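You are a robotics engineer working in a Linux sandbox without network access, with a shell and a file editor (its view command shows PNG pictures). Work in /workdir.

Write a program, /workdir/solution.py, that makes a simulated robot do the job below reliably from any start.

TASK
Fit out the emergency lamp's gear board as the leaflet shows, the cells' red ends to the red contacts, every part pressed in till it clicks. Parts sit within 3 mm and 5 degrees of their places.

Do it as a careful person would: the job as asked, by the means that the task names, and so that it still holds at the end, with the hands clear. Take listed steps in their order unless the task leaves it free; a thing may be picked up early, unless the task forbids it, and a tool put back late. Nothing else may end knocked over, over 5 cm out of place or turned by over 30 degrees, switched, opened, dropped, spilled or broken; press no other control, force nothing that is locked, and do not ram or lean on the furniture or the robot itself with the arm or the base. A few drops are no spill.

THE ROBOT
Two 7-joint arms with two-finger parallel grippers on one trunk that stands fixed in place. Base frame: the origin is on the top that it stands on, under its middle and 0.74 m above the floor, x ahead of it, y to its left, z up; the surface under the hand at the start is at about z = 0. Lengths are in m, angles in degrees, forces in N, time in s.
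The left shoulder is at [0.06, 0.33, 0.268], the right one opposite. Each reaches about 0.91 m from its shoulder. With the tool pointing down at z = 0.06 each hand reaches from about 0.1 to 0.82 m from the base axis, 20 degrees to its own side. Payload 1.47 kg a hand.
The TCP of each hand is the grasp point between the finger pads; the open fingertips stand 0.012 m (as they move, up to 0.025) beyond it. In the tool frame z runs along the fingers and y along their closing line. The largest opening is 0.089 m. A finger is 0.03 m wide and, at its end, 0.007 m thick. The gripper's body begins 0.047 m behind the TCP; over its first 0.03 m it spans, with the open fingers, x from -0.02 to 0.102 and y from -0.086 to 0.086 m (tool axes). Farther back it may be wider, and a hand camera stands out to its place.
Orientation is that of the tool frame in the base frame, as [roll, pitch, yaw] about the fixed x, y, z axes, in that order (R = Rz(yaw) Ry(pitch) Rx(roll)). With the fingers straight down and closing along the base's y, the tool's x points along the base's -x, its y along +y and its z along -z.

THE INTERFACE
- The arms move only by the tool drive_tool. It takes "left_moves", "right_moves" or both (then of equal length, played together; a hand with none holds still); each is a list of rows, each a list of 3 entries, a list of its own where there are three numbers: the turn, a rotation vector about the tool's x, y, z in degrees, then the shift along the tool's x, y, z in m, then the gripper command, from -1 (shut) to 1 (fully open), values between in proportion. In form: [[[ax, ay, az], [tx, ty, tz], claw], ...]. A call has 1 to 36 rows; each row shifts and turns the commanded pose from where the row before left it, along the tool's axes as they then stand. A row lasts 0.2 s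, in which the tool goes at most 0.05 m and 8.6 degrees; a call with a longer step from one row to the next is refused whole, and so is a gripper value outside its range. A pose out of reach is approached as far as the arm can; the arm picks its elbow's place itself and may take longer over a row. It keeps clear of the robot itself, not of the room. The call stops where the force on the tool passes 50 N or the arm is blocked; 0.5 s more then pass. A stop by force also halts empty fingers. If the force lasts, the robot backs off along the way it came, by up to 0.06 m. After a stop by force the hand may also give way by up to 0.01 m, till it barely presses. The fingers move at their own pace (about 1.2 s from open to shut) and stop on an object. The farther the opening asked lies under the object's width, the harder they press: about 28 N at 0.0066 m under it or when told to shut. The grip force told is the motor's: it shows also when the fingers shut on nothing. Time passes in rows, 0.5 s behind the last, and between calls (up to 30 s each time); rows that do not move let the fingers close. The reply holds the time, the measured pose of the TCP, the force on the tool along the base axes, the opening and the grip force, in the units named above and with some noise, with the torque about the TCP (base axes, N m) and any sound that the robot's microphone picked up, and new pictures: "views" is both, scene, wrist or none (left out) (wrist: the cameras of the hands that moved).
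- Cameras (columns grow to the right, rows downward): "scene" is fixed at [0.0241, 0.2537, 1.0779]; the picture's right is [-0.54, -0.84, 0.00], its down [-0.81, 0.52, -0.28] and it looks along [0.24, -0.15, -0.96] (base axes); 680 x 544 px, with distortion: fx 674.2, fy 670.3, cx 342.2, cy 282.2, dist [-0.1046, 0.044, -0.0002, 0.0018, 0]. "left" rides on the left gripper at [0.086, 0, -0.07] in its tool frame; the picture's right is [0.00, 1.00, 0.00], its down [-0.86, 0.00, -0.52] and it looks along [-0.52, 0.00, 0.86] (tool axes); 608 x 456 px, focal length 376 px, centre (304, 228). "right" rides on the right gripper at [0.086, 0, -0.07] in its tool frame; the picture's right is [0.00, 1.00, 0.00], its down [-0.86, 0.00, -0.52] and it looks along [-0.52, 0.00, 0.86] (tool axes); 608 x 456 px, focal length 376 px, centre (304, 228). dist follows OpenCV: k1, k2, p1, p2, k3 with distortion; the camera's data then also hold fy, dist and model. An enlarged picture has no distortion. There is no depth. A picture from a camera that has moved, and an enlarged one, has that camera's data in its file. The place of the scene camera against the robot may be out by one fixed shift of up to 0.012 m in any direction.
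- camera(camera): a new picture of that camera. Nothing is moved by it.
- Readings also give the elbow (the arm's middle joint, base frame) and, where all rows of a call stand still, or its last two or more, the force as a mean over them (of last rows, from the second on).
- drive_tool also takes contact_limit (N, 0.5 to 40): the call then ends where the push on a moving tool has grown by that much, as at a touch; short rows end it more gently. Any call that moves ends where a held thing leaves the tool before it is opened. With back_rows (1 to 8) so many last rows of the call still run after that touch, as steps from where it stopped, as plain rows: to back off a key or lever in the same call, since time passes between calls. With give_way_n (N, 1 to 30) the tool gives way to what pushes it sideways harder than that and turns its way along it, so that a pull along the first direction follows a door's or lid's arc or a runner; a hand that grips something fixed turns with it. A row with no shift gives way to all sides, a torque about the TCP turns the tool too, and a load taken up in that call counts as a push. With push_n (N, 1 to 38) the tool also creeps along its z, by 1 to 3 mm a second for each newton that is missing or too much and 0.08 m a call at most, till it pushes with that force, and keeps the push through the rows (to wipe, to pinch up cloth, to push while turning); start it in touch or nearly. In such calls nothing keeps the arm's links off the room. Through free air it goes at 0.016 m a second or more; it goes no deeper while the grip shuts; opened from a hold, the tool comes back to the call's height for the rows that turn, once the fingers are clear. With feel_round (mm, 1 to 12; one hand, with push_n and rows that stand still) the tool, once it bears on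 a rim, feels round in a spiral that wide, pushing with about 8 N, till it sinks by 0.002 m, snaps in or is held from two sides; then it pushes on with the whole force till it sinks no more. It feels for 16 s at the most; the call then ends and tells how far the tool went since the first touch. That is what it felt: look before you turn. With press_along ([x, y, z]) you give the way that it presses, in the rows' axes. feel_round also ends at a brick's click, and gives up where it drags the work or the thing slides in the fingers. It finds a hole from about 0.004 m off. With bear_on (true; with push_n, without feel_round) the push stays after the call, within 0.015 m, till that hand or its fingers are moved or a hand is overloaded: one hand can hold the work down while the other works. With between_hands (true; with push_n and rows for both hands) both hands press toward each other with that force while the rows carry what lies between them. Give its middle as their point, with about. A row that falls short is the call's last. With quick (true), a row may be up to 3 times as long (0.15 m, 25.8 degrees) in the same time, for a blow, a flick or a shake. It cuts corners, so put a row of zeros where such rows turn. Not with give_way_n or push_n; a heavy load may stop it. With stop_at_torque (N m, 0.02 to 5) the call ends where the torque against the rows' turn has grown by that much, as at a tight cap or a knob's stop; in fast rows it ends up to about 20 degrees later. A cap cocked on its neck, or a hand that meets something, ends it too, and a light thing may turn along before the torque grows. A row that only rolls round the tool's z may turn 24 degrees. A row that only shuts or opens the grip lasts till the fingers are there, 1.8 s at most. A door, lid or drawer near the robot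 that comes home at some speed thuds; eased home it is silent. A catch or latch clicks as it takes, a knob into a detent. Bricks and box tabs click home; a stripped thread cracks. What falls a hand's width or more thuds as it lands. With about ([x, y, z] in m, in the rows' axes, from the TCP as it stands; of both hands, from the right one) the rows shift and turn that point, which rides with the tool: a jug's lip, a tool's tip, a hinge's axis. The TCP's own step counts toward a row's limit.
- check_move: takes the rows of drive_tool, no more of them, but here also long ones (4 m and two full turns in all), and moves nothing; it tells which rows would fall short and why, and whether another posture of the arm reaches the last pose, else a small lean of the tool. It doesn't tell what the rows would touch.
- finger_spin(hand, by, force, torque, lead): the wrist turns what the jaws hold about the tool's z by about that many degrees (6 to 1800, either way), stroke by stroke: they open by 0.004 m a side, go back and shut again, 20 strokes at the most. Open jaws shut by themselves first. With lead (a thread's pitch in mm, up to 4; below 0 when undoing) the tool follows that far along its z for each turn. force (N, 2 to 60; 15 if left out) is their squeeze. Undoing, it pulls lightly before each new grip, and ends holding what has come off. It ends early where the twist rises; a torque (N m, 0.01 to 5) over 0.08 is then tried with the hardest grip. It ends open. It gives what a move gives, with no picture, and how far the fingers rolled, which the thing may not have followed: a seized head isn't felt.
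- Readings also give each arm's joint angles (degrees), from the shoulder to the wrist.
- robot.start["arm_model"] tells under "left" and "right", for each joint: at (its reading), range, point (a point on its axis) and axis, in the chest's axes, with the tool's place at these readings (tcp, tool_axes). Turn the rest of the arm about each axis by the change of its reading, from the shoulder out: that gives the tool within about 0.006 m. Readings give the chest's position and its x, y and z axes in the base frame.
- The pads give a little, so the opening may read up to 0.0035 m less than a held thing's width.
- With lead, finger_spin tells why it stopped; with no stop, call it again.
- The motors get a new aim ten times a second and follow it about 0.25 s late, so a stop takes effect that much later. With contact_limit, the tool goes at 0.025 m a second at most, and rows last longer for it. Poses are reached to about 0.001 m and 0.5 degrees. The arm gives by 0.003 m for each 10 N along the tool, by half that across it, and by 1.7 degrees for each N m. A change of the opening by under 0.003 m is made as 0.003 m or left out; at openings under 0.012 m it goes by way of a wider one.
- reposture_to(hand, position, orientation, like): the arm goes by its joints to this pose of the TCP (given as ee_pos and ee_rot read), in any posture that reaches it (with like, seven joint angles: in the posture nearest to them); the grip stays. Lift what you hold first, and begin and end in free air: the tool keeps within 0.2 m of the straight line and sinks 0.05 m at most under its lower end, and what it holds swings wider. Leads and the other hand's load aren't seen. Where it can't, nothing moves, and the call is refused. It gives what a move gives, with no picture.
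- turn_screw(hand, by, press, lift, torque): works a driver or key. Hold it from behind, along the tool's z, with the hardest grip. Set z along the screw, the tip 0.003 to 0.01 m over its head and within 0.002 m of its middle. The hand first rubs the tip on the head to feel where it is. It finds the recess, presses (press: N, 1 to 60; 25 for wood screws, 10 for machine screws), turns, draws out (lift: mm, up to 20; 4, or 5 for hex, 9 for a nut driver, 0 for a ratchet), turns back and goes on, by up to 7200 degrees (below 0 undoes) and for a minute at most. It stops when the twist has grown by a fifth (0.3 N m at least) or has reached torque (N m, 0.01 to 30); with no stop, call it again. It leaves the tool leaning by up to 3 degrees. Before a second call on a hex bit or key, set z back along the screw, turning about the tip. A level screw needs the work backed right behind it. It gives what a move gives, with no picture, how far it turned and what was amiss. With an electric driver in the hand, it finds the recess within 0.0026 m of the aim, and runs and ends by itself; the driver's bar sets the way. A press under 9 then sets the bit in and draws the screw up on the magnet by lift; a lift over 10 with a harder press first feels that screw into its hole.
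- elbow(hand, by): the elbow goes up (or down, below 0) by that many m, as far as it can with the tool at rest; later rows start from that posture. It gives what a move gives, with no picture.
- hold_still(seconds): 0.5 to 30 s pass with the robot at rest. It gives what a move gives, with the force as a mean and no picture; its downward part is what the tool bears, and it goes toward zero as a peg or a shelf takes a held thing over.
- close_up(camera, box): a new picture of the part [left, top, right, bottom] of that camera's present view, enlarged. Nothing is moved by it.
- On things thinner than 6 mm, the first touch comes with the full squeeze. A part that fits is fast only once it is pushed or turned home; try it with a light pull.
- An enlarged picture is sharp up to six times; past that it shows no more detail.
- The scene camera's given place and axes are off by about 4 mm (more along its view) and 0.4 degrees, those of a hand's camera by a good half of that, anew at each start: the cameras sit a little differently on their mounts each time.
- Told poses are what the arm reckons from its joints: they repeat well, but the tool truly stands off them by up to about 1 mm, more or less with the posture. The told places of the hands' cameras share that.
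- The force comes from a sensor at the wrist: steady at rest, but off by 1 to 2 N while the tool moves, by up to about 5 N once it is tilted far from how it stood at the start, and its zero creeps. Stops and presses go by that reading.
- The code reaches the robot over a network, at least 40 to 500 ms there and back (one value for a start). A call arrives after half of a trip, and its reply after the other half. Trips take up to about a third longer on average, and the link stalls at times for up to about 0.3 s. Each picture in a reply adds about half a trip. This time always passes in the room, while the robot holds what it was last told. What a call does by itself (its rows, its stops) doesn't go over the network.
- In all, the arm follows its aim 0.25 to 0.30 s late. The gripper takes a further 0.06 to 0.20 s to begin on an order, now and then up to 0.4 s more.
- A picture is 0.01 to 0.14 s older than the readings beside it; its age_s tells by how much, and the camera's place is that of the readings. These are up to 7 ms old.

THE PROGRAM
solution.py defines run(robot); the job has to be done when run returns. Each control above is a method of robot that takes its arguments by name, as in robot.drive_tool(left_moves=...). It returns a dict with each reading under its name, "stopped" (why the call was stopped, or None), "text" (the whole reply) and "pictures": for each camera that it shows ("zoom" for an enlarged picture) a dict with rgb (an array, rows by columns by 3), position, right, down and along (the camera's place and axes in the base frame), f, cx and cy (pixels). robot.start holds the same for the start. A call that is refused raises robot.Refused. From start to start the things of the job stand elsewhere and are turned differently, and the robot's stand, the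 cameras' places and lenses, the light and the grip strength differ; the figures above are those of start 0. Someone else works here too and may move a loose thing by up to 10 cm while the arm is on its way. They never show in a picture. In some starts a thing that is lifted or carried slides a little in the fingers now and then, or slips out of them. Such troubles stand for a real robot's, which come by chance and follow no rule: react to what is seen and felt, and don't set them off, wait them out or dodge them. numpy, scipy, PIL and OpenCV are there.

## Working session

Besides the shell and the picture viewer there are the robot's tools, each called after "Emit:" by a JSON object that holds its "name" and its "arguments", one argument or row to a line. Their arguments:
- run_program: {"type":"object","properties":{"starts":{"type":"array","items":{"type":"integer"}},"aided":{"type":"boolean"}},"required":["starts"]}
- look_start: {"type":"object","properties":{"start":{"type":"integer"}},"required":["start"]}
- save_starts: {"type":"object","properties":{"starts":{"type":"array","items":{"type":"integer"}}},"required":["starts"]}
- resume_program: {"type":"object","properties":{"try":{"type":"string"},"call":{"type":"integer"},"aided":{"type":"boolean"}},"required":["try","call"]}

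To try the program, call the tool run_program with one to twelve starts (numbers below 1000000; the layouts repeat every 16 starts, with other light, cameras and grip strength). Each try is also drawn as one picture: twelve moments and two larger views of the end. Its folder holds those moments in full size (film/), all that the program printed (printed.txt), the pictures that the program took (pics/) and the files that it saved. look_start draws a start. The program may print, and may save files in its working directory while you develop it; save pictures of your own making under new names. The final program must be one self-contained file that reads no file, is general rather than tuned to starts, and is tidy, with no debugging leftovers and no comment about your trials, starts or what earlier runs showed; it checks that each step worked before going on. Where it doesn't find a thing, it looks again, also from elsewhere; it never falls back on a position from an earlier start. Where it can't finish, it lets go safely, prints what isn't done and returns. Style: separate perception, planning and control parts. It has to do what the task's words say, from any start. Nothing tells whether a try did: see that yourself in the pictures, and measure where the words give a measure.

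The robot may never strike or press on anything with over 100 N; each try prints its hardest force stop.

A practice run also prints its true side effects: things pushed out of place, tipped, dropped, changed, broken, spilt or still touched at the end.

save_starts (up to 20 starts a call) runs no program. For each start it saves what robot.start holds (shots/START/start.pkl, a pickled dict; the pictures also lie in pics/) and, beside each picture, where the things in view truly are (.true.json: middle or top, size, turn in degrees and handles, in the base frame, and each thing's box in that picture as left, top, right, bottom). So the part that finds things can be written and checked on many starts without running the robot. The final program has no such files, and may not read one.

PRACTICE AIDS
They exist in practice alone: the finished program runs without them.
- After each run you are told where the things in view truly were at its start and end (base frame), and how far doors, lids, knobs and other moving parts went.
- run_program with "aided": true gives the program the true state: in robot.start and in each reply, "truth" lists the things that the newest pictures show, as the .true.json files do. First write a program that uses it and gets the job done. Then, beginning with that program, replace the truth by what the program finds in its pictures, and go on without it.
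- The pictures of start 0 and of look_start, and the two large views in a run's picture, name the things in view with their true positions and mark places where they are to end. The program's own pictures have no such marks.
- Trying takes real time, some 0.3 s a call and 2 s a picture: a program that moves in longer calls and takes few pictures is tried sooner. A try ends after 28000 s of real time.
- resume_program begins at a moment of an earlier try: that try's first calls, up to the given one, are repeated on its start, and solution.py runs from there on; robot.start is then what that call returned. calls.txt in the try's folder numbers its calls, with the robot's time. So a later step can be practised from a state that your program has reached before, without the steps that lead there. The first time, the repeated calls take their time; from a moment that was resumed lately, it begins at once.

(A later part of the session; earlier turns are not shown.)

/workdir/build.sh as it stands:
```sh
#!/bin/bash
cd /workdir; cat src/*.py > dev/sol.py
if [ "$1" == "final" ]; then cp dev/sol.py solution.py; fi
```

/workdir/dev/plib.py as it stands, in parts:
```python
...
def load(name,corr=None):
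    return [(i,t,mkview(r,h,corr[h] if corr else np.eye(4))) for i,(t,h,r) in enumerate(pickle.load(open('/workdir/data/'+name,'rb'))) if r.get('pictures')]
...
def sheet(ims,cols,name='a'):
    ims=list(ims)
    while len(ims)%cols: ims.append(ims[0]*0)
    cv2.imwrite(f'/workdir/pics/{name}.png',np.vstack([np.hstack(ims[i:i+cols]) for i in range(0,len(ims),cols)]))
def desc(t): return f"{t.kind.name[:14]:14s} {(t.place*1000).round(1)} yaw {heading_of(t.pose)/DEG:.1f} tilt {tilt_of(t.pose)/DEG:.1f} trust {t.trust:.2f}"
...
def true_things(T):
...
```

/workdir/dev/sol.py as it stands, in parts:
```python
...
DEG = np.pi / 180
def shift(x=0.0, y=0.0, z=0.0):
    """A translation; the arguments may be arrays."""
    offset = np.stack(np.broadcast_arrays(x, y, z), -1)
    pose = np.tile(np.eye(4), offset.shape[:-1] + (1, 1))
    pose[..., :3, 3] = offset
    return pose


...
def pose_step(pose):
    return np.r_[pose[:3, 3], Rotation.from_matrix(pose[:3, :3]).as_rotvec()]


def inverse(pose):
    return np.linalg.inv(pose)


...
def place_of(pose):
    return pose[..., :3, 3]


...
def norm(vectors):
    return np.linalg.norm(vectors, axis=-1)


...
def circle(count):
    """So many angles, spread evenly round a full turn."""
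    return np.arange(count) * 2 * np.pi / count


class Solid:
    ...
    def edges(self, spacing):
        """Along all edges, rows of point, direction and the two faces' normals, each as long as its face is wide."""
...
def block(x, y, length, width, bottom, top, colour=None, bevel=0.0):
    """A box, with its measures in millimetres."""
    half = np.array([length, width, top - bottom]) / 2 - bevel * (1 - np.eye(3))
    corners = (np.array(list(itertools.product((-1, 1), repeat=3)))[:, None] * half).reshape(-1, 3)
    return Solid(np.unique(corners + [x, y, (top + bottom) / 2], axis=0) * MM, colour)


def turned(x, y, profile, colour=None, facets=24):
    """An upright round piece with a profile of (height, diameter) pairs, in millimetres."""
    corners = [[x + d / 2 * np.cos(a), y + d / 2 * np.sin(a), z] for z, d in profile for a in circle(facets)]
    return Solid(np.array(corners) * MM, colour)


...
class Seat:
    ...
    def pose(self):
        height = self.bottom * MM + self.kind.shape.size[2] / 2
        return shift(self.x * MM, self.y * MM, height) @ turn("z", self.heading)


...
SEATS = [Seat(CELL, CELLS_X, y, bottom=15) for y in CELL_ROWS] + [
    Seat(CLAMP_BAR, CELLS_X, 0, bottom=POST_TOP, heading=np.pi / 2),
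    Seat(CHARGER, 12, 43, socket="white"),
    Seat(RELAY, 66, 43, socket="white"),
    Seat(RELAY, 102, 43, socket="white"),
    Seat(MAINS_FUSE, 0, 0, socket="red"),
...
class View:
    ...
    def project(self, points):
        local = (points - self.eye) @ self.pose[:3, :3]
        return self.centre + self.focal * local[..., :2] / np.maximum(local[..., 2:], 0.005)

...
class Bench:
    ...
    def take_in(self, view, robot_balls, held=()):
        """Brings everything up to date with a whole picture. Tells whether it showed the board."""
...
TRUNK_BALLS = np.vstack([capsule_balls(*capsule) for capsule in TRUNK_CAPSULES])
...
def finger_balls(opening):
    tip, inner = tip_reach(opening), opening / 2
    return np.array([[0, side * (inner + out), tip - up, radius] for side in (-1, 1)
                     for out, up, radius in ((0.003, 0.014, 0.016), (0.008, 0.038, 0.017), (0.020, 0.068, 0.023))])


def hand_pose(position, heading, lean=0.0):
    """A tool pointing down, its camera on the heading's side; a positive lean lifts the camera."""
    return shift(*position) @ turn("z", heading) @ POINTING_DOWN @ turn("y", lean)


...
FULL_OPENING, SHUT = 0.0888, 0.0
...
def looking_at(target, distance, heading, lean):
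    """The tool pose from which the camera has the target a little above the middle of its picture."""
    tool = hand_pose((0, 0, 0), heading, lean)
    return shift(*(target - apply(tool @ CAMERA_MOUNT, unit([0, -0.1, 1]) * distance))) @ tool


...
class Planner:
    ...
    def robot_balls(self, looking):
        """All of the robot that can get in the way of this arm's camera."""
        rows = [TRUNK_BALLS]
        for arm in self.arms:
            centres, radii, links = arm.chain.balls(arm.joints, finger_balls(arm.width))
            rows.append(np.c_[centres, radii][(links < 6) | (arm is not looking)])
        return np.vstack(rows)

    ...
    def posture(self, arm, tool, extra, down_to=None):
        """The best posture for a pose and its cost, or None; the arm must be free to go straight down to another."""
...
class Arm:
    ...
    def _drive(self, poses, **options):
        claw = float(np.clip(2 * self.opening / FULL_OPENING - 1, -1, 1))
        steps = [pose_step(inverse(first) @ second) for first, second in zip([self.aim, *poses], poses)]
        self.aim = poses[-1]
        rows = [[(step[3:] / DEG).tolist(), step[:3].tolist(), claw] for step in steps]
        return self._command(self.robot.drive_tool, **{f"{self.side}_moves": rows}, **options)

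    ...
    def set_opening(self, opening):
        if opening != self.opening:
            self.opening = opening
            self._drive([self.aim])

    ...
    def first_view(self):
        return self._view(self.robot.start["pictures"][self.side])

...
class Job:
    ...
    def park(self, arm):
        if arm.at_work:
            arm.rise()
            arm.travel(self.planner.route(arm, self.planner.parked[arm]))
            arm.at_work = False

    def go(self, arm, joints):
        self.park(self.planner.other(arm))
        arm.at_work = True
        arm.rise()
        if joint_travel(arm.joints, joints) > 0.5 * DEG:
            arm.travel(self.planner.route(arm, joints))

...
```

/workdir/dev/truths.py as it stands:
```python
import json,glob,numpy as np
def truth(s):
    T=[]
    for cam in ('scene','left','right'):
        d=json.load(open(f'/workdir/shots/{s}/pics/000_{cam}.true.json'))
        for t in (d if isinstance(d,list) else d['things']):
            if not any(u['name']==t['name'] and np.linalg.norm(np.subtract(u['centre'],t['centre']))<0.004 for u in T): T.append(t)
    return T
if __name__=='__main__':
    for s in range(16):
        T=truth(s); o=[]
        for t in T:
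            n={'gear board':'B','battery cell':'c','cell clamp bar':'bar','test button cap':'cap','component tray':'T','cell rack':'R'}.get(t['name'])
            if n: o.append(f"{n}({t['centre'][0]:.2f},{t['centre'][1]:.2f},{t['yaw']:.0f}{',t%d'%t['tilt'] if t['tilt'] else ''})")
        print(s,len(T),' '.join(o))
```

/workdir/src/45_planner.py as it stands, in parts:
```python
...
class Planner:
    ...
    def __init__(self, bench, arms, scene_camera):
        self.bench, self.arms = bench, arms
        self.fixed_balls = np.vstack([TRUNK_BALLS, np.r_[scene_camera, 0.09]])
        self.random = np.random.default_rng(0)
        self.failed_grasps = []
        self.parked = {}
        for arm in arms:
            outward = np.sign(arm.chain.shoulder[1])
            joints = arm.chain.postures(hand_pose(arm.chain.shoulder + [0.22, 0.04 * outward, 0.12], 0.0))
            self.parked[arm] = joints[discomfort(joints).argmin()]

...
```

```bash
cd /workdir && cat dev/t8.py && cat dev/plib.py && ls dev data runs
```

```text
from plib import *
from truths import truth
class R:
    def __init__(s,n): s.start=pickle.load(open(f'/workdir/shots/{n}/start.pkl','rb'))
for n in map(int,sys.argv[1:]):
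    t0=time.time(); job=Job(R(n)); P=job.planner; b=job.bench
    for arm in job.arms: b.take_in(arm.first_view(),P.robot_balls(arm))
    print('start',n,round(time.time()-t0,1),b.walls,b.leaflet_seen,b.board and desc(b.board),[(t.kind.name[:6],round(t.trust,2)) for t in b.loose])
    if n==0: print({a.side:(P.parked[a]/DEG).round() for a in job.arms},[P.room(a,P.parked[a][None],finger_balls(0.088)) for a in job.arms])
    T=true_things(truth(n)); b.board=[t for t in T if t.kind.is_board][0]; b.loose=[t for t in T if not t.kind.is_board]
    L=[t for t in truth(n) if t['name']=='leaflet'][0]; b.leaflet=LEAFLET.moved(shift(*L['centre'][:2])@turn('z',0.)@shift(-0.0965)); b.walls[1]=max(0.52,max(t.place[1] for t in T)+0.1)
    for a in job.arms:
        t0=time.time(); r=P.route(a,P.parked[a]); a.joints=r[-1]; a.at_work=False; print('  park',a.side,len(r),round(time.time()-t0,2))
    b.bare[:]=(MAP[...,0]>0.08)&(MAP[...,0]<0.44); again=False
    while b.steps_done<13:
        seat=SEATS[b.steps_done]
        t0=time.time()
        if not b.parts(seat.kind): b.note_step_done(); continue
        try: tr=TransferSearch(P,seat).best(b.parts(seat.kind),job.arms,not again)
        except Setback as e: print('  ',e,round(time.time()-t0,1)); b.loose.remove(b.parts(seat.kind)[0]); b.note_step_done(); continue
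        t1=time.time(); a=tr.arm; P.other(a).joints=P.parked[P.other(a)]
        DBG=(a,tr)
        a.width=tr.opening; r1=P.route(a,tr.over_part); a.joints=tr.over_part; a.load=Thing(seat.kind,inverse(tr.grasp.hold)); a.width=tr.grasp.width
        r2=P.route(a,tr.over_goal); a.joints=tr.over_goal; a.load=None
        print(f"   {seat.kind.name[:10]:10s} {a.side:5s} seat {tr.to_seat} lean {tr.grasp.lean/DEG:4.0f} gcost {tr.grasp.cost:.1f} cost {tr.cost:.1f} op {(tr.opening-tr.grasp.width)/MM:.0f} t {t1-t0:.1f} {time.time()-t1:.1f} routes {len(r1)} {len(r2)}",(tr.over_part/DEG).round().astype(int),(tr.over_goal/DEG).round().astype(int))
        b.loose.remove(tr.grasp.thing); again=not tr.to_seat
        if again: b.loose.append(Thing(seat.kind,tr.goal,1)); print('      staged',tr.goal[:3,3]); continue
        a.aim=tr.goal@tr.grasp.hold; pa,tool,_=P.press_posture(a,apply(b.board.pose@seat.pose,[0,0,seat.kind.shape.size[2]/2]))
        if pa is not a or tilt_of(tool)<179*DEG or abs(wrap(heading_of(tool)-heading_of(a.aim)))>0.1: print('      press',pa.side,180-tilt_of(tool)/DEG,wrap(heading_of(tool)-heading_of(a.aim))/DEG)
        b.note_step_done()
import pickle,time,sys,json
sys.path.insert(0,'/workdir/dev')
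from sol import *
BOARD=board_after(0)
np.set_printoptions(precision=4,suppress=True,linewidth=200)
def tool_of(r,h): return make_pose(Rotation.from_euler('xyz',r[h+'_ee_rot'],degrees=True),r[h+'_ee_pos'])
def mkview(r,h,corr=np.eye(4),key=None):
    p=r['pictures'][key] if key else list(r['pictures'].values())[0]
    v=View(p,r[h+'_ee_pos'],CAMERA_MOUNT@corr); v.rgb=p['rgb']; v.hand=h; v.truth=r.get('truth')
    v.free&=~v.outline(finger_solids(r[h+'_gripper_width']),v.tool,int(max(2,1.5*MM*v.focal/0.11)) if corr[0,3]==0 else 2)
    return v
def load(name,corr=None):
    return [(i,t,mkview(r,h,corr[h] if corr else np.eye(4))) for i,(t,h,r) in enumerate(pickle.load(open('/workdir/data/'+name,'rb'))) if r.get('pictures')]
def overlay(v,things,sc=1.5,others=(),label=True):
    im=v.rgb[:,:,::-1].copy(); im[~v.free]=im[~v.free]//2+np.uint8([40,0,40])
    im=cv2.resize(im,None,fx=sc,fy=sc,interpolation=cv2.INTER_CUBIC)
    for t in things:
        idx=visible_edges(v,t.kind.shape,t.pose,others)
        if len(idx):
            m,d,_=edge_misfit(v,t.kind.shape,t.pose,idx,1*MM)
            for u,ok in zip((v.project(apply(t.pose,t.kind.shape.edges[idx,0]))+0.5)*sc-0.5,abs(m)<3*d):
                cv2.circle(im,(int(u[0]*16),int(u[1]*16)),12,(0,255,255) if ok else (255,0,255),-1,cv2.LINE_AA,4)
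        u=v.project(t.place)*sc
        if label: cv2.putText(im,f'{t.kind.name[:8]} {t.trust:.2f}',(int(u[0])+10,int(u[1])-10),0,0.45,(255,255,255),1)
    return im
def sheet(ims,cols,name='a'):
    ims=list(ims)
    while len(ims)%cols: ims.append(ims[0]*0)
    cv2.imwrite(f'/workdir/pics/{name}.png',np.vstack([np.hstack(ims[i:i+cols]) for i in range(0,len(ims),cols)]))
def desc(t): return f"{t.kind.name[:14]:14s} {(t.place*1000).round(1)} yaw {heading_of(t.pose)/DEG:.1f} tilt {tilt_of(t.pose)/DEG:.1f} trust {t.trust:.2f}"
NAMES={'battery cell':CELL,'cell clamp bar':CLAMP_BAR,'charger module':CHARGER,'plug-in relay':RELAY,'mains fuse':MAINS_FUSE,'battery fuse':BATTERY_FUSE,'test button cap':BUTTON_CAP,'medium terminal block':MEDIUM_BLOCK,'wide terminal block':WIDE_BLOCK,'narrow terminal block':NARROW_BLOCK,'gear board':BOARD}
def true_things(T):
    out=[]
    for t in T:
        k=NAMES.get(t['name'])
        if k is None: continue
        c=list(t['centre'])
        if k is BOARD: c[2]=0
        out.append(Thing(k,shift(*c)@turn('z',t['yaw']*DEG+(np.pi/2 if k is CLAMP_BAR and t['size'][0]<t['size'][1] else 0)),1))
    return out
def start_views():
    from truths import truth
    for s in range(36):
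        r=pickle.load(open(f'/workdir/shots/{s}/start.pkl','rb'))
        for h in SIDES:
            v=mkview(r,h,key=h); v.truth=truth(s); yield f'{s}{h[0]}',v
data:
board4.pkl
boardfit.pkl
fingers.pkl
he14.pkl
parts4.pkl
phys14.pkl
tray6.pkl

dev:
__pycache__
arm_ov.py
boardfit.py
cal_board.py
cal_parts.py
cal_parts2.py
calib.py
cols.py
fit0.py
he.py
ortho.py
plib.py
rect.py
show.py
sol.py
t1.py
t2.py
t3.py
t4.py
t5.py
t6.py
t7.py
t8.py
truths.py
xlib.py

runs:
002_start4
003_start4
004_start4
005_start4
006_start4
007_start4
009_start14
010_start14
011_start14
012_start14
013_start14
014_start14
015_start14
016_start6
```

View /workdir/start0/pics/000_scene.png

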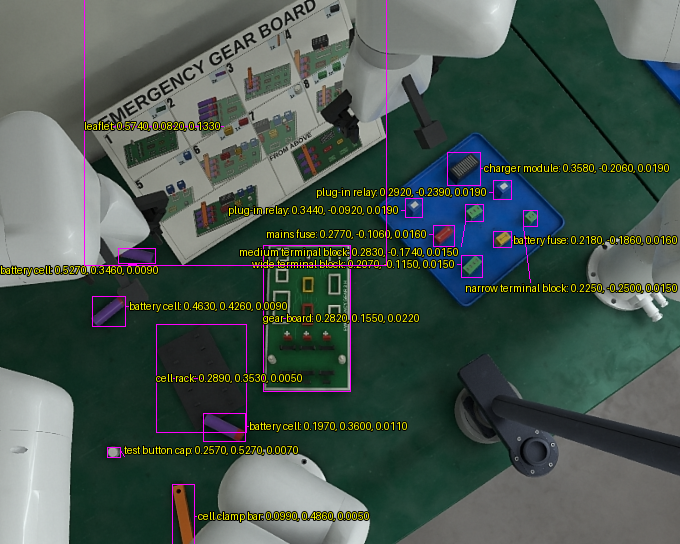

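```bash
cd /workdir && ./build.sh && cat > /tmp/a.py <<'EOF'
from plib import *
for n in range(36):
    r=pickle.load(open(f'/workdir/shots/{n}/start.pkl','rb'))
    print(n,np.round(r['pictures']['scene']['position'],2),np.round(r['left_ee_pos'],2),np.round(r['right_ee_pos'],2),np.round(r['left_elbow'],2),np.round(r['chest position'],3),np.round(r['arm_model']['left']['point'][0],3))
EOF
cd dev && PYTHONPATH=. python /tmp/a.py
```

```text
Traceback (most recent call last):
  File "/tmp/a.py", line 1, in <module>
    from plib import *
  File "/workdir/dev/plib.py", line 3, in <module>
    from sol import *
  File "/workdir/dev/sol.py", line 11, in <module>
    import cv2
ModuleNotFoundError: No module named 'cv2'
```

```bash
cd /workdir && sed -i 's/\[0.22, 0.04 \* outward, 0.12\]/[0.22, 0.04 * outward, 0.26]/' src/45_planner.py && ./build.sh && cd dev && time python t8.py 0 1 2 3 2>&1 | cut -c1-220
```

```text
start 0 1.3 [0.72  0.675] True None [('cell', np.float64(0.92)), ('charge', np.float64(0.87)), ('relay', np.float64(0.87)), ('batter', np.float64(0.51))]
{'left': array([-10., -33.,  -0.,  94.,  -0., 119., -10.]), 'right': array([-10., -33.,  -0.,  94.,  -0., 119., -10.])} [array([[0.1868, 0.17  , 0.3255, 0.1782, 0.074 ]]), array([[0.3029, 0.17  , 0.3487, 0.178 , 0.074 ]]
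  park left 1 0.0
  park right 1 0.0
   cell       left  seat True lean    0 gcost 2.1 cost 3.7 op 14 t 0.9 0.0 routes 1 1 [  7   2 -17 139   1  39 -92] [ 32 -39   0 174   0  45   0]
   cell       left  seat True lean    0 gcost 2.1 cost 4.1 op 14 t 0.6 0.2 routes 2 2 [ -7  14   3 124  -1  42  42] [ 48 -36  -1 173  -1  44  16]
   cell       right seat True lean    0 gcost 0.5 cost 2.2 op 14 t 0.0 0.1 routes 2 2 [80 59 -2 50  2 72 46] [ 71  24   2 108  -1  48 -74]
   clamp bar  left  seat True lean   15 gcost 3.1 cost 5.9 op 14 t 0.2 0.2 routes 3 1 [-56 -83 -63 176 -48  82 -80] [  34  -46  -20  177    0   51 -102]
      press left 0.0 -29.99999999999999
   charger mo right seat True lean    0 gcost 0.5 cost 1.4 op 14 t 0.1 0.0 routes 1 1 [ 24 -15  -1 157  -1  37 -74] [ 63  29   1 101  -1  50 -84]
   relay      right seat True lean    0 gcost 0.5 cost 1.2 op 14 t 0.1 0.0 routes 1 1 [ 40  -5   0 148   0  37 -58] [ 59  28  -1 102   0  50 -90]
   relay      left  seat True lean    0 gcost 0.5 cost 1.5 op 14 t 0.1 0.0 routes 1 1 [ 68  36   0  89   0  55 -16] [ 27  -3   3 145   0  38  -2]
   mains fuse left  seat True lean    0 gcost 0.5 cost 1.1 op 14 t 0.1 0.0 routes 1 1 [ 62  14   2 123  -1  43 -16] [ 38 -24   1 165   0  39   6]
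   battery fu left  seat True lean    0 gcost 0.5 cost 1.4 op 14 t 0.1 0.0 routes 1 1 [ 76  23  -3 111   1  47 -14] [ 40 -13  -2 155  -1  37   6]
   button cap left  seat True lean    0 gcost 1.3 cost 2.5 op 14 t 0.2 0.0 routes 1 1 [ -45  -25    0  165    0   39 -136] [  52   -4  -16  146   -2   38 -114]
   medium ter left  seat True lean    0 gcost 0.5 cost 1.3 op 14 t 0.1 0.0 routes 1 1 [ 64  25   2 108  -1  48 -20] [ 45 -21   1 163   1  39  14]
   wide termi left  seat True lean    0 gcost 0.5 cost 1.1 op 14 t 0.1 0.0 routes 1 1 [ 71  11   1 127   0  41  -6] [ 34 -11  11 154   3  37  10]
   narrow ter left  seat True lean    0 gcost 0.5 cost 1.5 op 14 t 0.1 0.0 routes 1 1 [72 34  2 93 -1 53 -4] [ 26  -3  17 145   1  38  10]
start 1 0.9 [0.68 0.64] True None [('cell', np.float64(0.92)), ('cell', np.float64(0.89)), ('cell', np.float64(0.85)), ('clamp ', np.float64(0.83)), ('relay', np.float64(0.48)), ('relay', np.float64(0.41))]
  park left 1 0.0
  park right 1 0.0
   cell       right seat True lean    0 gcost 2.1 cost 3.8 op 14 t 1.1 0.0 routes 1 1 [ 48  18   3 117  -1  45 -32] [ 74  -2   6 144   0  38  -6]
   cell       right seat True lean    0 gcost 1.7 cost 3.2 op 14 t 0.5 0.0 routes 1 1 [62 47  2 70 -2 63 68] [ 83  -8 -14 151  -3  37 -14]
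   cell       left  seat True lean    0 gcost 0.5 cost 2.4 op 14 t 0.1 0.0 routes 1 2 [-11  -6  -1 149   0  37  42] [ 71 -16   2 158   1  38 -22]
   clamp bar  left  seat True lean    0 gcost 0.5 cost 2.7 op 14 t 0.0 0.0 routes 1 1 [ -57  -25   38  161   23   41 -100] [ 71 -16   2 158   1  38  68]
   charger mo right seat True lean    0 gcost 0.5 cost 1.4 op 14 t 0.1 0.0 routes 1 1 [ 12 -17  -2 159  -1  38 -76] [ 86   8  -4 131   1  40  -4]
   relay      right seat True lean  -15 gcost 1.5 cost 3.8 op 14 t 0.5 0.0 routes 1 2 [ 68  -2 -33 141 -16  51 -40] [139  17 -55 133  34  25 152]
      press right 15.0 -90.0
   relay      left  seat True lean  -30 gcost 2.5 cost 4.1 op 14 t 0.7 0.1 routes 1 2 [ 46  34  23 108  11  15 138] [ 54 -30  25 166   2  70 -22]
Traceback (most recent call last):
  File "/workdir/dev/t8.py", line 28, in <module>
    a.aim=tr.goal@tr.grasp.hold; pa,tool,_=P.press_posture(a,apply(b.board.pose@seat.pose,[0,0,seat.kind.shape.size[2]/2]))
                                           ~~~~~~~~~~~~~~~^^^^^^^^^^^^^^^^^^^^^^^^^^^^^^^^^^^^^^^^^^^^^^^^^^^^^^^^^^^^^^^^^
  File "/workdir/dev/sol.py", line 1220, in press_posture
    raise Setback("no hand gets at its top")
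sol.Setback: no hand gets at its top
real	0m15.497s
user	0m15.915s
sys	0m0.271s
```

```bash
cd /workdir/dev && cat truths.py; cat > a.py <<'EOF'
from plib import *
from truths import truth
for n in range(36):
    T=true_things(truth(n)); b=[t for t in T if t.kind.is_board]
    if b:
        b=b[0]; ps=np.array([place_of(b.pose@s.pose) for s in SEATS])
        print(n,desc(b),'min r trunk',norm(ps[:,:2]).min().round(3),ps[norm(ps[:,:2]).argmin()])
EOF
python a.py; ls ../shots/1/pics
```

```text
import json,glob,numpy as np
def truth(s):
    T=[]
    for cam in ('scene','left','right'):
        d=json.load(open(f'/workdir/shots/{s}/pics/000_{cam}.true.json'))
        for t in (d if isinstance(d,list) else d['things']):
            if not any(u['name']==t['name'] and np.linalg.norm(np.subtract(u['centre'],t['centre']))<0.004 for u in T): T.append(t)
    return T
if __name__=='__main__':
    for s in range(16):
        T=truth(s); o=[]
        for t in T:
            n={'gear board':'B','battery cell':'c','cell clamp bar':'bar','test button cap':'cap','component tray':'T','cell rack':'R'}.get(t['name'])
            if n: o.append(f"{n}({t['centre'][0]:.2f},{t['centre'][1]:.2f},{t['yaw']:.0f}{',t%d'%t['tilt'] if t['tilt'] else ''})")
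        print(s,len(T),' '.join(o))
0 gear board     [282. 155.   0.] yaw -32.0 tilt 0.0 trust 1.00 min r trunk 0.263 [0.202  0.1685 0.024 ]
1 gear board     [160. 103.   0.] yaw 86.0 tilt 0.0 trust 1.00 min r trunk 0.128 [0.1238 0.0303 0.024 ]
2 gear board     [214.  65.   0.] yaw 135.0 tilt 0.0 trust 1.00 min r trunk 0.154 [0.1115 0.1067 0.026 ]
3 gear board     [278. -71.   0.] yaw 116.0 tilt 0.0 trust 1.00 min r trunk 0.195 [0.1946 0.0018 0.026 ]
4 gear board     [341.  61.   0.] yaw -89.0 tilt 0.0 trust 1.00 min r trunk 0.299 [0.2989 0.0093 0.022 ]
5 gear board     [258. -61.   0.] yaw 82.0 tilt 0.0 trust 1.00 min r trunk 0.221 [ 0.2171 -0.0431  0.026 ]
6 gear board     [327. 125.   0.] yaw -100.0 tilt 0.0 trust 1.00 min r trunk 0.27 [0.2678 0.0369 0.022 ]
7 gear board     [337. -28.   0.] yaw -10.0 tilt 0.0 trust 1.00 min r trunk 0.262 [ 0.2578 -0.0455  0.024 ]
8 gear board     [277.  41.   0.] yaw -106.0 tilt 0.0 trust 1.00 min r trunk 0.213 [ 0.2089 -0.0404  0.022 ]
9 gear board     [209.  81.   0.] yaw -172.0 tilt 0.0 trust 1.00 min r trunk 0.117 [0.114  0.0242 0.026 ]
10 gear board     [203.  -7.   0.] yaw 96.0 tilt 0.0 trust 1.00 min r trunk 0.159 [0.159  0.0004 0.026 ]
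11 gear board     [172. -81.   0.] yaw 94.0 tilt 0.0 trust 1.00 min r trunk 0.123 [0.122  0.0178 0.026 ]
12 gear board     [204. -56.   0.] yaw 64.0 tilt 0.0 trust 1.00 min r trunk 0.173 [ 0.1706 -0.0264  0.026 ]
13 gear board     [298.  40.   0.] yaw 103.0 tilt 0.0 trust 1.00 min r trunk 0.257 [0.2534 0.042  0.026 ]
14 gear board     [380.  31.   0.] yaw -96.0 tilt 0.0 trust 1.00 min r trunk 0.332 [ 0.3319 -0.0152  0.022 ]
15 gear board     [199. 157.   0.] yaw 7.0 tilt 0.0 trust 1.00 min r trunk 0.174 [0.1283 0.1171 0.024 ]
16 gear board     [282. 155.   0.] yaw -32.0 tilt 0.0 trust 1.00 min r trunk 0.263 [0.202  0.1685 0.024 ]
17 gear board     [160. 103.   0.] yaw 86.0 tilt 0.0 trust 1.00 min r trunk 0.128 [0.1238 0.0303 0.024 ]
18 gear board     [214.  65.   0.] yaw 135.0 tilt 0.0 trust 1.00 min r trunk 0.154 [0.1115 0.1067 0.026 ]
19 gear board     [278. -71.   0.] yaw 116.0 tilt 0.0 trust 1.00 min r trunk 0.195 [0.1946 0.0018 0.026 ]
20 gear board     [341.  61.   0.] yaw -89.0 tilt 0.0 trust 1.00 min r trunk 0.299 [0.2989 0.0093 0.022 ]
21 gear board     [258. -61.   0.] yaw 82.0 tilt 0.0 trust 1.00 min r trunk 0.221 [ 0.2171 -0.0431  0.026 ]
22 gear board     [327. 125.   0.] yaw -100.0 tilt 0.0 trust 1.00 min r trunk 0.27 [0.2678 0.0369 0.022 ]
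23 gear board     [337. -28.   0.] yaw -10.0 tilt 0.0 trust 1.00 min r trunk 0.262 [ 0.2578 -0.0455  0.024 ]
24 gear board     [277.  41.   0.] yaw -106.0 tilt 0.0 trust 1.00 min r trunk 0.213 [ 0.2089 -0.0404  0.022 ]
25 gear board     [209.  81.   0.] yaw -172.0 tilt 0.0 trust 1.00 min r trunk 0.117 [0.114  0.0242 0.026 ]
26 gear board     [203.  -7.   0.] yaw 96.0 tilt 0.0 trust 1.00 min r trunk 0.159 [0.159  0.0004 0.026 ]
27 gear board     [172. -81.   0.] yaw 94.0 tilt 0.0 trust 1.00 min r trunk 0.123 [0.122  0.0178 0.026 ]
28 gear board     [204. -56.   0.] yaw 64.0 tilt 0.0 trust 1.00 min r trunk 0.173 [ 0.1706 -0.0264  0.026 ]
29 gear board     [298.  40.   0.] yaw 103.0 tilt 0.0 trust 1.00 min r trunk 0.257 [0.2534 0.042  0.026 ]
30 gear board     [380.  31.   0.] yaw -96.0 tilt 0.0 trust 1.00 min r trunk 0.332 [ 0.3319 -0.0152  0.022 ]
31 gear board     [199. 157.   0.] yaw 7.0 tilt 0.0 trust 1.00 min r trunk 0.174 [0.1283 0.1171 0.024 ]
32 gear board     [282. 155.   0.] yaw -32.0 tilt 0.0 trust 1.00 min r trunk 0.263 [0.202  0.1685 0.024 ]
33 gear board     [160. 103.   0.] yaw 86.0 tilt 0.0 trust 1.00 min r trunk 0.128 [0.1238 0.0303 0.024 ]
34 gear board     [214.  65.   0.] yaw 135.0 tilt 0.0 trust 1.00 min r trunk 0.154 [0.1115 0.1067 0.026 ]
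35 gear board     [278. -71.   0.] yaw 116.0 tilt 0.0 trust 1.00 min r trunk 0.195 [0.1946 0.0018 0.026 ]
000_left.json
000_left.png
000_left.true.json
000_right.json
000_right.png
000_right.true.json
000_scene.json
000_scene.png
000_scene.true.json
```

```bash
cd /workdir/dev && cat > a.py <<'EOF'
from plib import *
ims=[]
for n in (0,9,15,16,21,29,30,31,2):
    r=pickle.load(open(f'/workdir/shots/{n}/start.pkl','rb')); p=r['pictures']['scene']
    R=np.array([p['right'],p['down'],p['along']]); K=np.array([[p['f'],0,p['cx']],[0,p.get('fy',p['f']),p['cy']],[0,0,1]])
    def proj(P): return cv2.projectPoints(((np.array(P,float)-p['position'])@R.T).reshape(-1,3),np.zeros(3),np.zeros(3),K,np.array(p.get('dist',[0]*5),float))[0][:,0]
    c=proj([[0.02,0,0.07]])[0]; d=norm(np.array(p['position'])-[0,0,0.07]); s=400/(0.3*p['f']/d)
    M=np.array([[s,0,200-s*c[0]],[0,s,200-s*c[1]]]); im=cv2.warpAffine(p['rgb'][:,:,::-1].copy(),M,(400,400),flags=cv2.INTER_CUBIC)
    im=(255*(im/255)**0.6).astype(np.uint8)
    for b in TRUNK_BALLS:
        u=proj([b[:3]])[0]; u=M@np.r_[u,1]; cv2.circle(im,tuple(u.astype(int)),int(b[3]*p['f']/norm(b[:3]-p['position'])*s),(0,255,255),1)
    cv2.putText(im,str(n),(5,20),0,0.7,(255,255,255),2); ims.append(im)
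sheet(ims,3)
EOF
python a.py
```

```text
(no output)
```

View /workdir/pics/a.png

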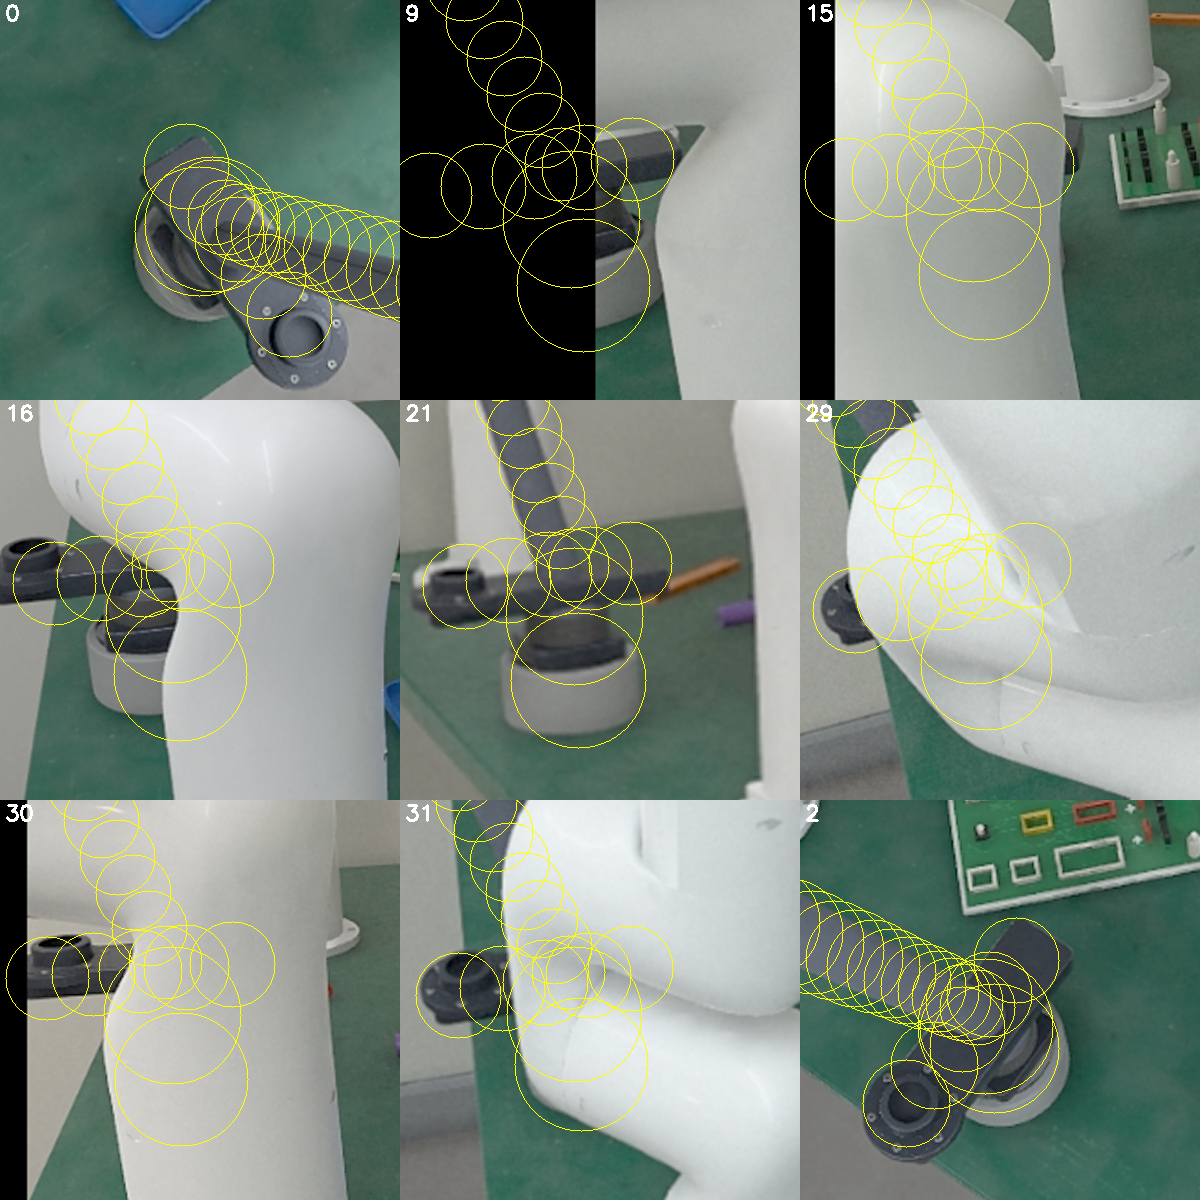

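```bash
cd /workdir/dev && cat > a.py <<'EOF'
from plib import *
ims=[]
BAR=block(-20,0,184,48,68,90); FOOT=turned(0,0,[(-2,104),(36,104)]); NECK=turned(0,0,[(36,84),(68,70)])
for n in (0,9,15,21,2,4,10,13,18):
    r=pickle.load(open(f'/workdir/shots/{n}/start.pkl','rb')); p=r['pictures']['scene']
    R=np.array([p['right'],p['down'],p['along']]); K=np.array([[p['f'],0,p['cx']],[0,p.get('fy',p['f']),p['cy']],[0,0,1]])
    def proj(P): return cv2.projectPoints(((np.array(P,float)-p['position'])@R.T).reshape(-1,3),np.zeros(3),np.zeros(3),K,np.array(p.get('dist',[0]*5),float))[0][:,0]
    c=proj([[0.03,0,0.06]])[0]; d=norm(np.array(p['position'])-[0,0,0.07]); s=400/(0.22*p['f']/d)
    M=np.array([[s,0,200-s*c[0]],[0,s,200-s*c[1]]]); im=cv2.warpAffine(p['rgb'][:,:,::-1].copy(),M,(400,400),flags=cv2.INTER_CUBIC)
    im=(255*(im/255)**0.6).astype(np.uint8)
    for S in (BAR,FOOT):
        for u in proj(S.edges(0.004)[:,0]):
            u=M@np.r_[u,1]; cv2.circle(im,tuple(u.astype(int)),1,(0,255,255),-1)
    cv2.putText(im,str(n),(5,20),0,0.7,(255,255,255),2); ims.append(im)
sheet(ims,3)
EOF
python a.py
```

```text
(no output)
```

View /workdir/pics/a.png

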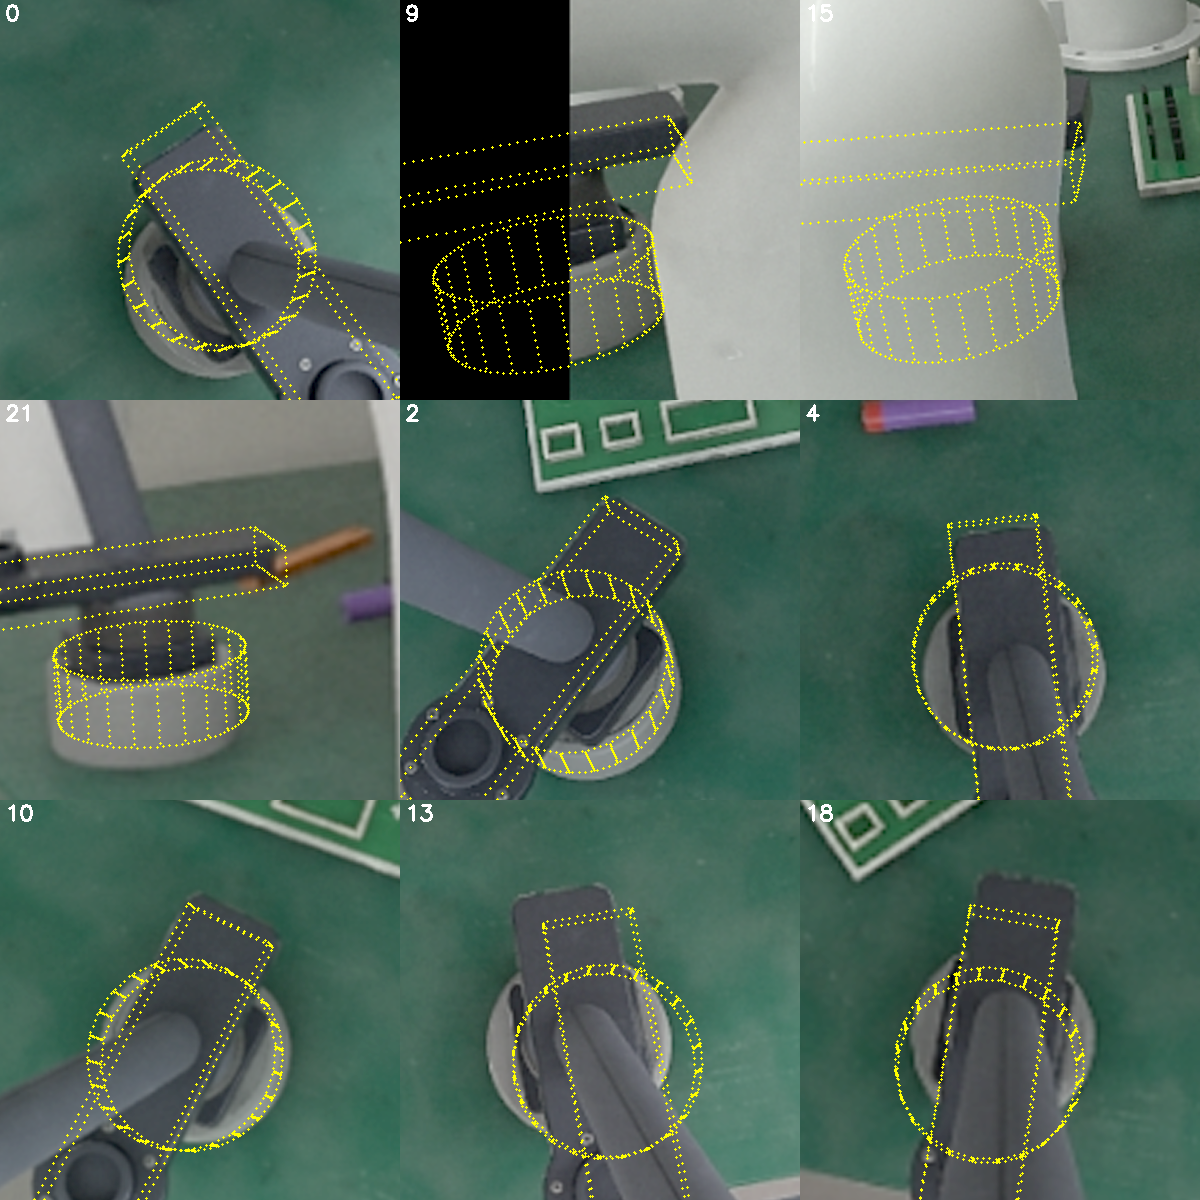

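```bash
cd /workdir && cat > solution.py <<'EOF'
import sys, pickle
sys.path.insert(0,'/workdir/dev')
from sol import *
def run(robot):
    job=Job(robot); P=job.planner
    for arm in job.arms: job.bench.take_in(arm.first_view(),P.robot_balls(arm))
    L,R=job.arms
    for arm in job.arms: job.park(arm); print(arm.side,(arm.joints/DEG).round(),(P.parked[arm]/DEG).round())
    out=[]
    for arm in job.arms:
        for h,lean in ((0,10),(60,10),(-60,10),(0,-15)):
            p=P.posture(arm,looking_at(np.array([0.06,0,0.08]),0.24,h*DEG,lean*DEG),finger_balls(FULL_OPENING))
            if p:
                job.go(arm,p[0]); r=arm._drive([arm.aim],views='wrist'); out.append((f'{h}',arm.side,{k:v for k,v in r.items()}))
        arm.set_opening(0.022)
        for h in (0,90,-90,180):
            p=P.posture(arm,hand_pose((0.22,0,0.075),h*DEG),finger_balls(0.022))
            if not p: print('no',h); continue
            job.go(arm,p[0])
            step=pose_step(inverse(arm.aim)@shift(-0.005)@arm.aim); dn=pose_step(inverse(arm.aim)@shift(z=-0.03)@arm.aim)
            rows=[[[0,0,0],dn[:3].tolist(),-0.5]]+[[[0,0,0],step[:3].tolist(),-0.5]]*32
            print(arm.side,h,robot.check_move(**{arm.side+'_moves':rows})['text'][:600])
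        arm.set_opening(FULL_OPENING)
    pickle.dump(out,open('/workdir/data/trunk.pkl','wb'))
EOF
```

```text
(no output)
```

Emit:
{"name": "run_program", "arguments": {
  "starts": [9],
  "aided": true
}}

```text
start 9: the program ran to its end; ended at 45 s after 26 calls; force stops 0; side effects: none; picture: runs/017_start9/film.png
truly, at the start (base frame, m): gear board middle [0.209, 0.081, 0.022], turned -172.0 degrees; charger module middle [0.334, -0.342, 0.019], turned -124.0 degrees; plug-in relay middle [0.397, -0.246, 0.019], turned -123.0 degrees; plug-in relay middle [0.262, -0.324, 0.019], turned -125.0 degrees; mains fuse middle [0.337, -0.214, 0.016], turned -121.0 degrees; battery fuse middle [0.241, -0.236, 0.016], turned -127.0 degrees; narrow terminal block middle [0.204, -0.288, 0.015], turned -120.0 degrees; medium terminal block middle [0.298, -0.269, 0.015], turned -128.0 degrees; wide terminal block middle [0.279, -0.175, 0.015], turned -119.0 degrees; battery cell middle [0.433, 0.004, 0.009], turned -145.0 degrees; battery cell middle [0.482, 0.238, 0.009], turned -66.0 degrees; cell clamp bar middle [0.418, 0.12, 0.005], turned -51.0 degrees; leaflet middle [0.598, -0.072, 0.133], turned -88.0 degrees; component tray middle [0.3, -0.266, 0.006], turned -124.0 degrees; cell rack middle [0.31, 0.265, 0.005], turned -90.0 degrees
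truly, at the end (base frame, m): gear board middle [0.209, 0.081, 0.022], turned -172.0 degrees; charger module middle [0.334, -0.342, 0.019], turned -124.0 degrees; plug-in relay middle [0.397, -0.246, 0.019], turned -123.0 degrees; plug-in relay middle [0.262, -0.324, 0.019], turned -125.0 degrees; mains fuse middle [0.337, -0.214, 0.016], turned -121.0 degrees; battery fuse middle [0.241, -0.236, 0.016], turned -127.0 degrees; narrow terminal block middle [0.204, -0.288, 0.015], turned -120.0 degrees; medium terminal block middle [0.298, -0.269, 0.015], turned -128.0 degrees; wide terminal block middle [0.279, -0.175, 0.015], turned -119.0 degrees; battery cell middle [0.433, 0.004, 0.009], turned -145.0 degrees; battery cell middle [0.482, 0.238, 0.009], turned -66.0 degrees; cell clamp bar middle [0.418, 0.12, 0.005], turned -51.0 degrees; component tray middle [0.3, -0.266, 0.006], turned -124.0 degrees; cell rack middle [0.31, 0.265, 0.005], turned -90.0 degrees
left [ -9. -33.  -1.  94.  -0. 118. -10.] [-10. -33.  -0.  94.  -0. 119. -10.]
right [ -9. -33.  -0.  94.  -0. 119. -10.] [-10. -33.  -0.  94.  -0. 119. -10.]
no 0
no 90
no -90
no 180
no 0
no 90
no -90
no 180
```

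```bash
cd /workdir/dev && cat ../runs/017_start9/calls.txt | cut -c1-150 | head -30; cat > a.py <<'EOF'
from plib import *
BAR=block(-20,0,196,52,74,96); FOOT=turned(0,0,[(-2,104),(36,104)])
ims=[]
for i,t,v in load('trunk.pkl'):
    im=(255*(v.rgb[:,:,::-1]/255)**0.6).astype(np.uint8).copy()
    for S in (BAR,FOOT):
        for u in v.project(S.edges(0.003)[:,0]): cv2.circle(im,tuple(u.round().astype(int)),0,(0,255,255),-1)
    ims.append(im); print(v.eye)
sheet(ims,3)
EOF
python a.py
```

```text
1 3.0 s reposture_to
2 5.3 s reposture_to
3 6.4 s reposture_to
4 8.5 s reposture_to
5 10.7 s reposture_to
6 12.9 s reposture_to
7 14.3 s reposture_to
8 17.2 s reposture_to
9 19.4 s reposture_to
10 20.2 s drive_tool
11 21.8 s reposture_to
12 23.0 s reposture_to
13 24.4 s reposture_to
14 25.2 s drive_tool
15 27.2 s drive_tool
16 29.1 s drive_tool
17 30.8 s reposture_to
18 32.4 s reposture_to
19 34.4 s reposture_to
20 36.3 s reposture_to
21 37.2 s drive_tool
22 38.6 s reposture_to
23 40.0 s reposture_to
24 40.9 s drive_tool
25 42.8 s drive_tool
26 44.7 s drive_tool
[ 0.124  -0.0006  0.3115]
[ 0.2161 -0.      0.2626]
[0.1239 0.     0.311 ]
[ 0.2153 -0.0001  0.2629]
```

View /workdir/pics/a.png

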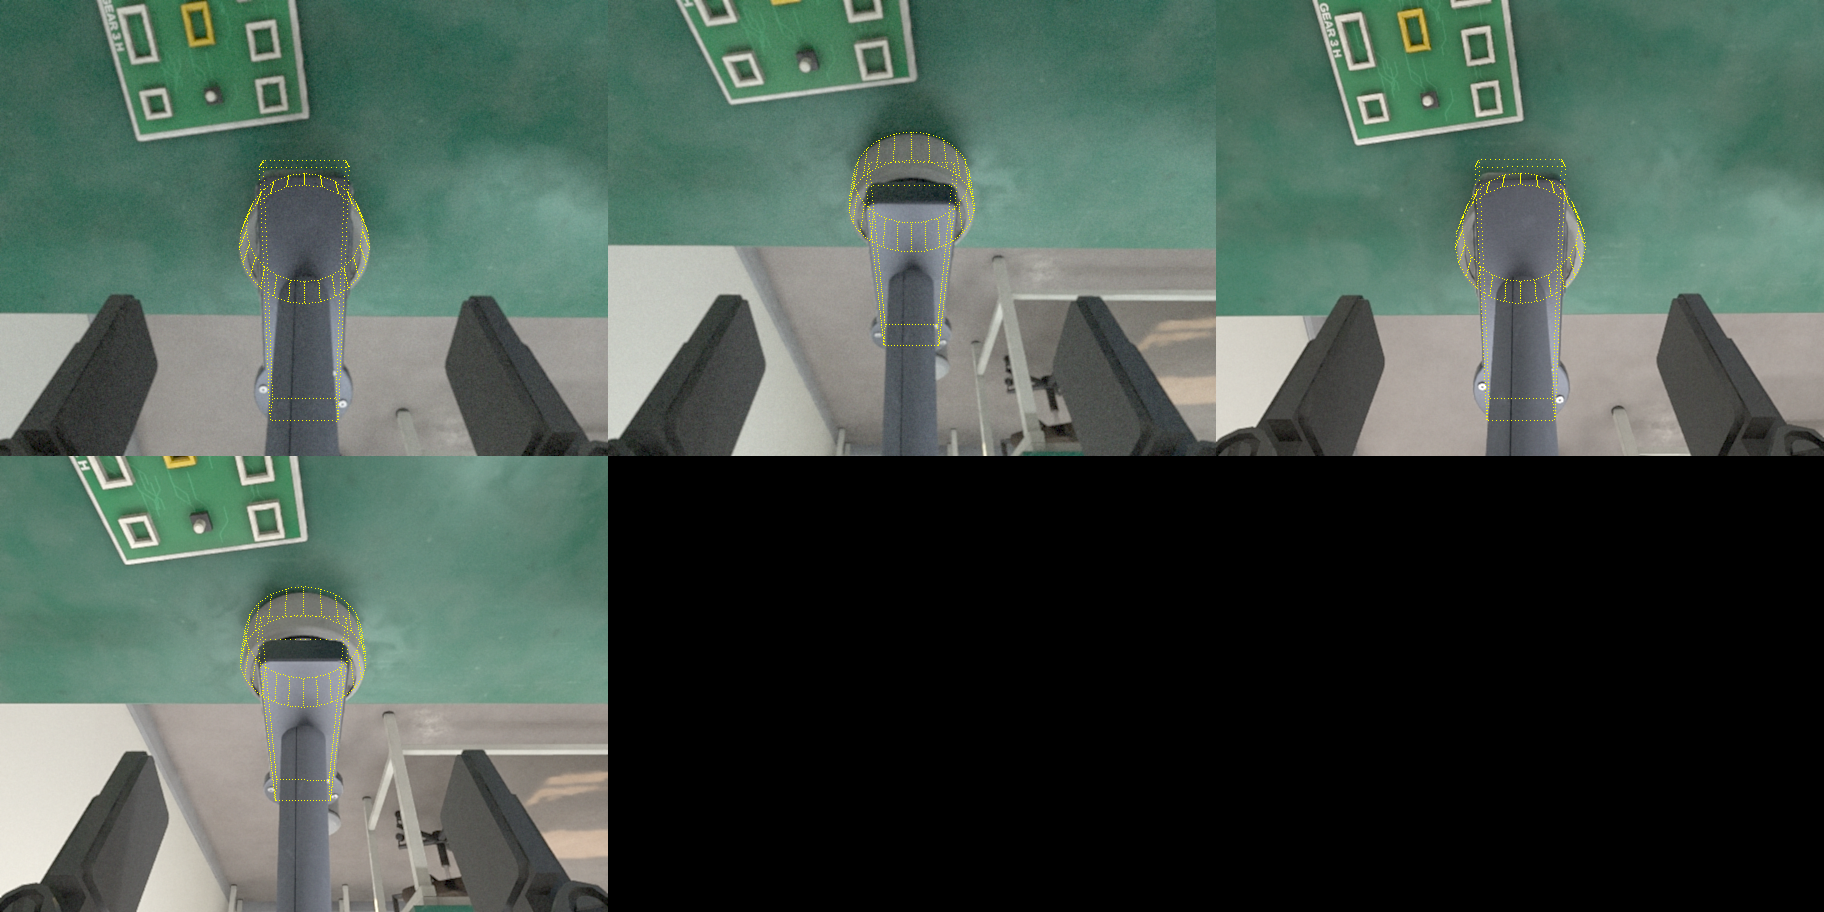

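```bash
cd /workdir && cat > solution.py <<'EOF'
import sys, pickle
sys.path.insert(0,'/workdir/dev')
from sol import *
def run(robot):
    job=Job(robot); P=job.planner
    for arm in job.arms: job.bench.take_in(arm.first_view(),P.robot_balls(arm))
    L,R=job.arms
    for arm in job.arms[1:]:
        for h in (0,90,-90,150):
            p=P.posture(arm,hand_pose((0.22,0,0.11),h*DEG),finger_balls(0.022))
            if not p: print('no',h); continue
            job.go(arm,p[0]); arm.set_opening(0.022)
            for z in (0.04,0.1):
                step=pose_step(inverse(arm.aim)@shift(-0.005)@arm.aim); dn=pose_step(inverse(arm.aim)@shift(z=z-0.11)@arm.aim)
                rows=[[[0,0,0],dn[:3].tolist(),-0.5]]+[[[0,0,0],step[:3].tolist(),-0.5]]*34
                print(arm.side,h,z,robot.check_move(**{arm.side+'_moves':rows})['text'][:400])
EOF
```

```text
(no output)
```

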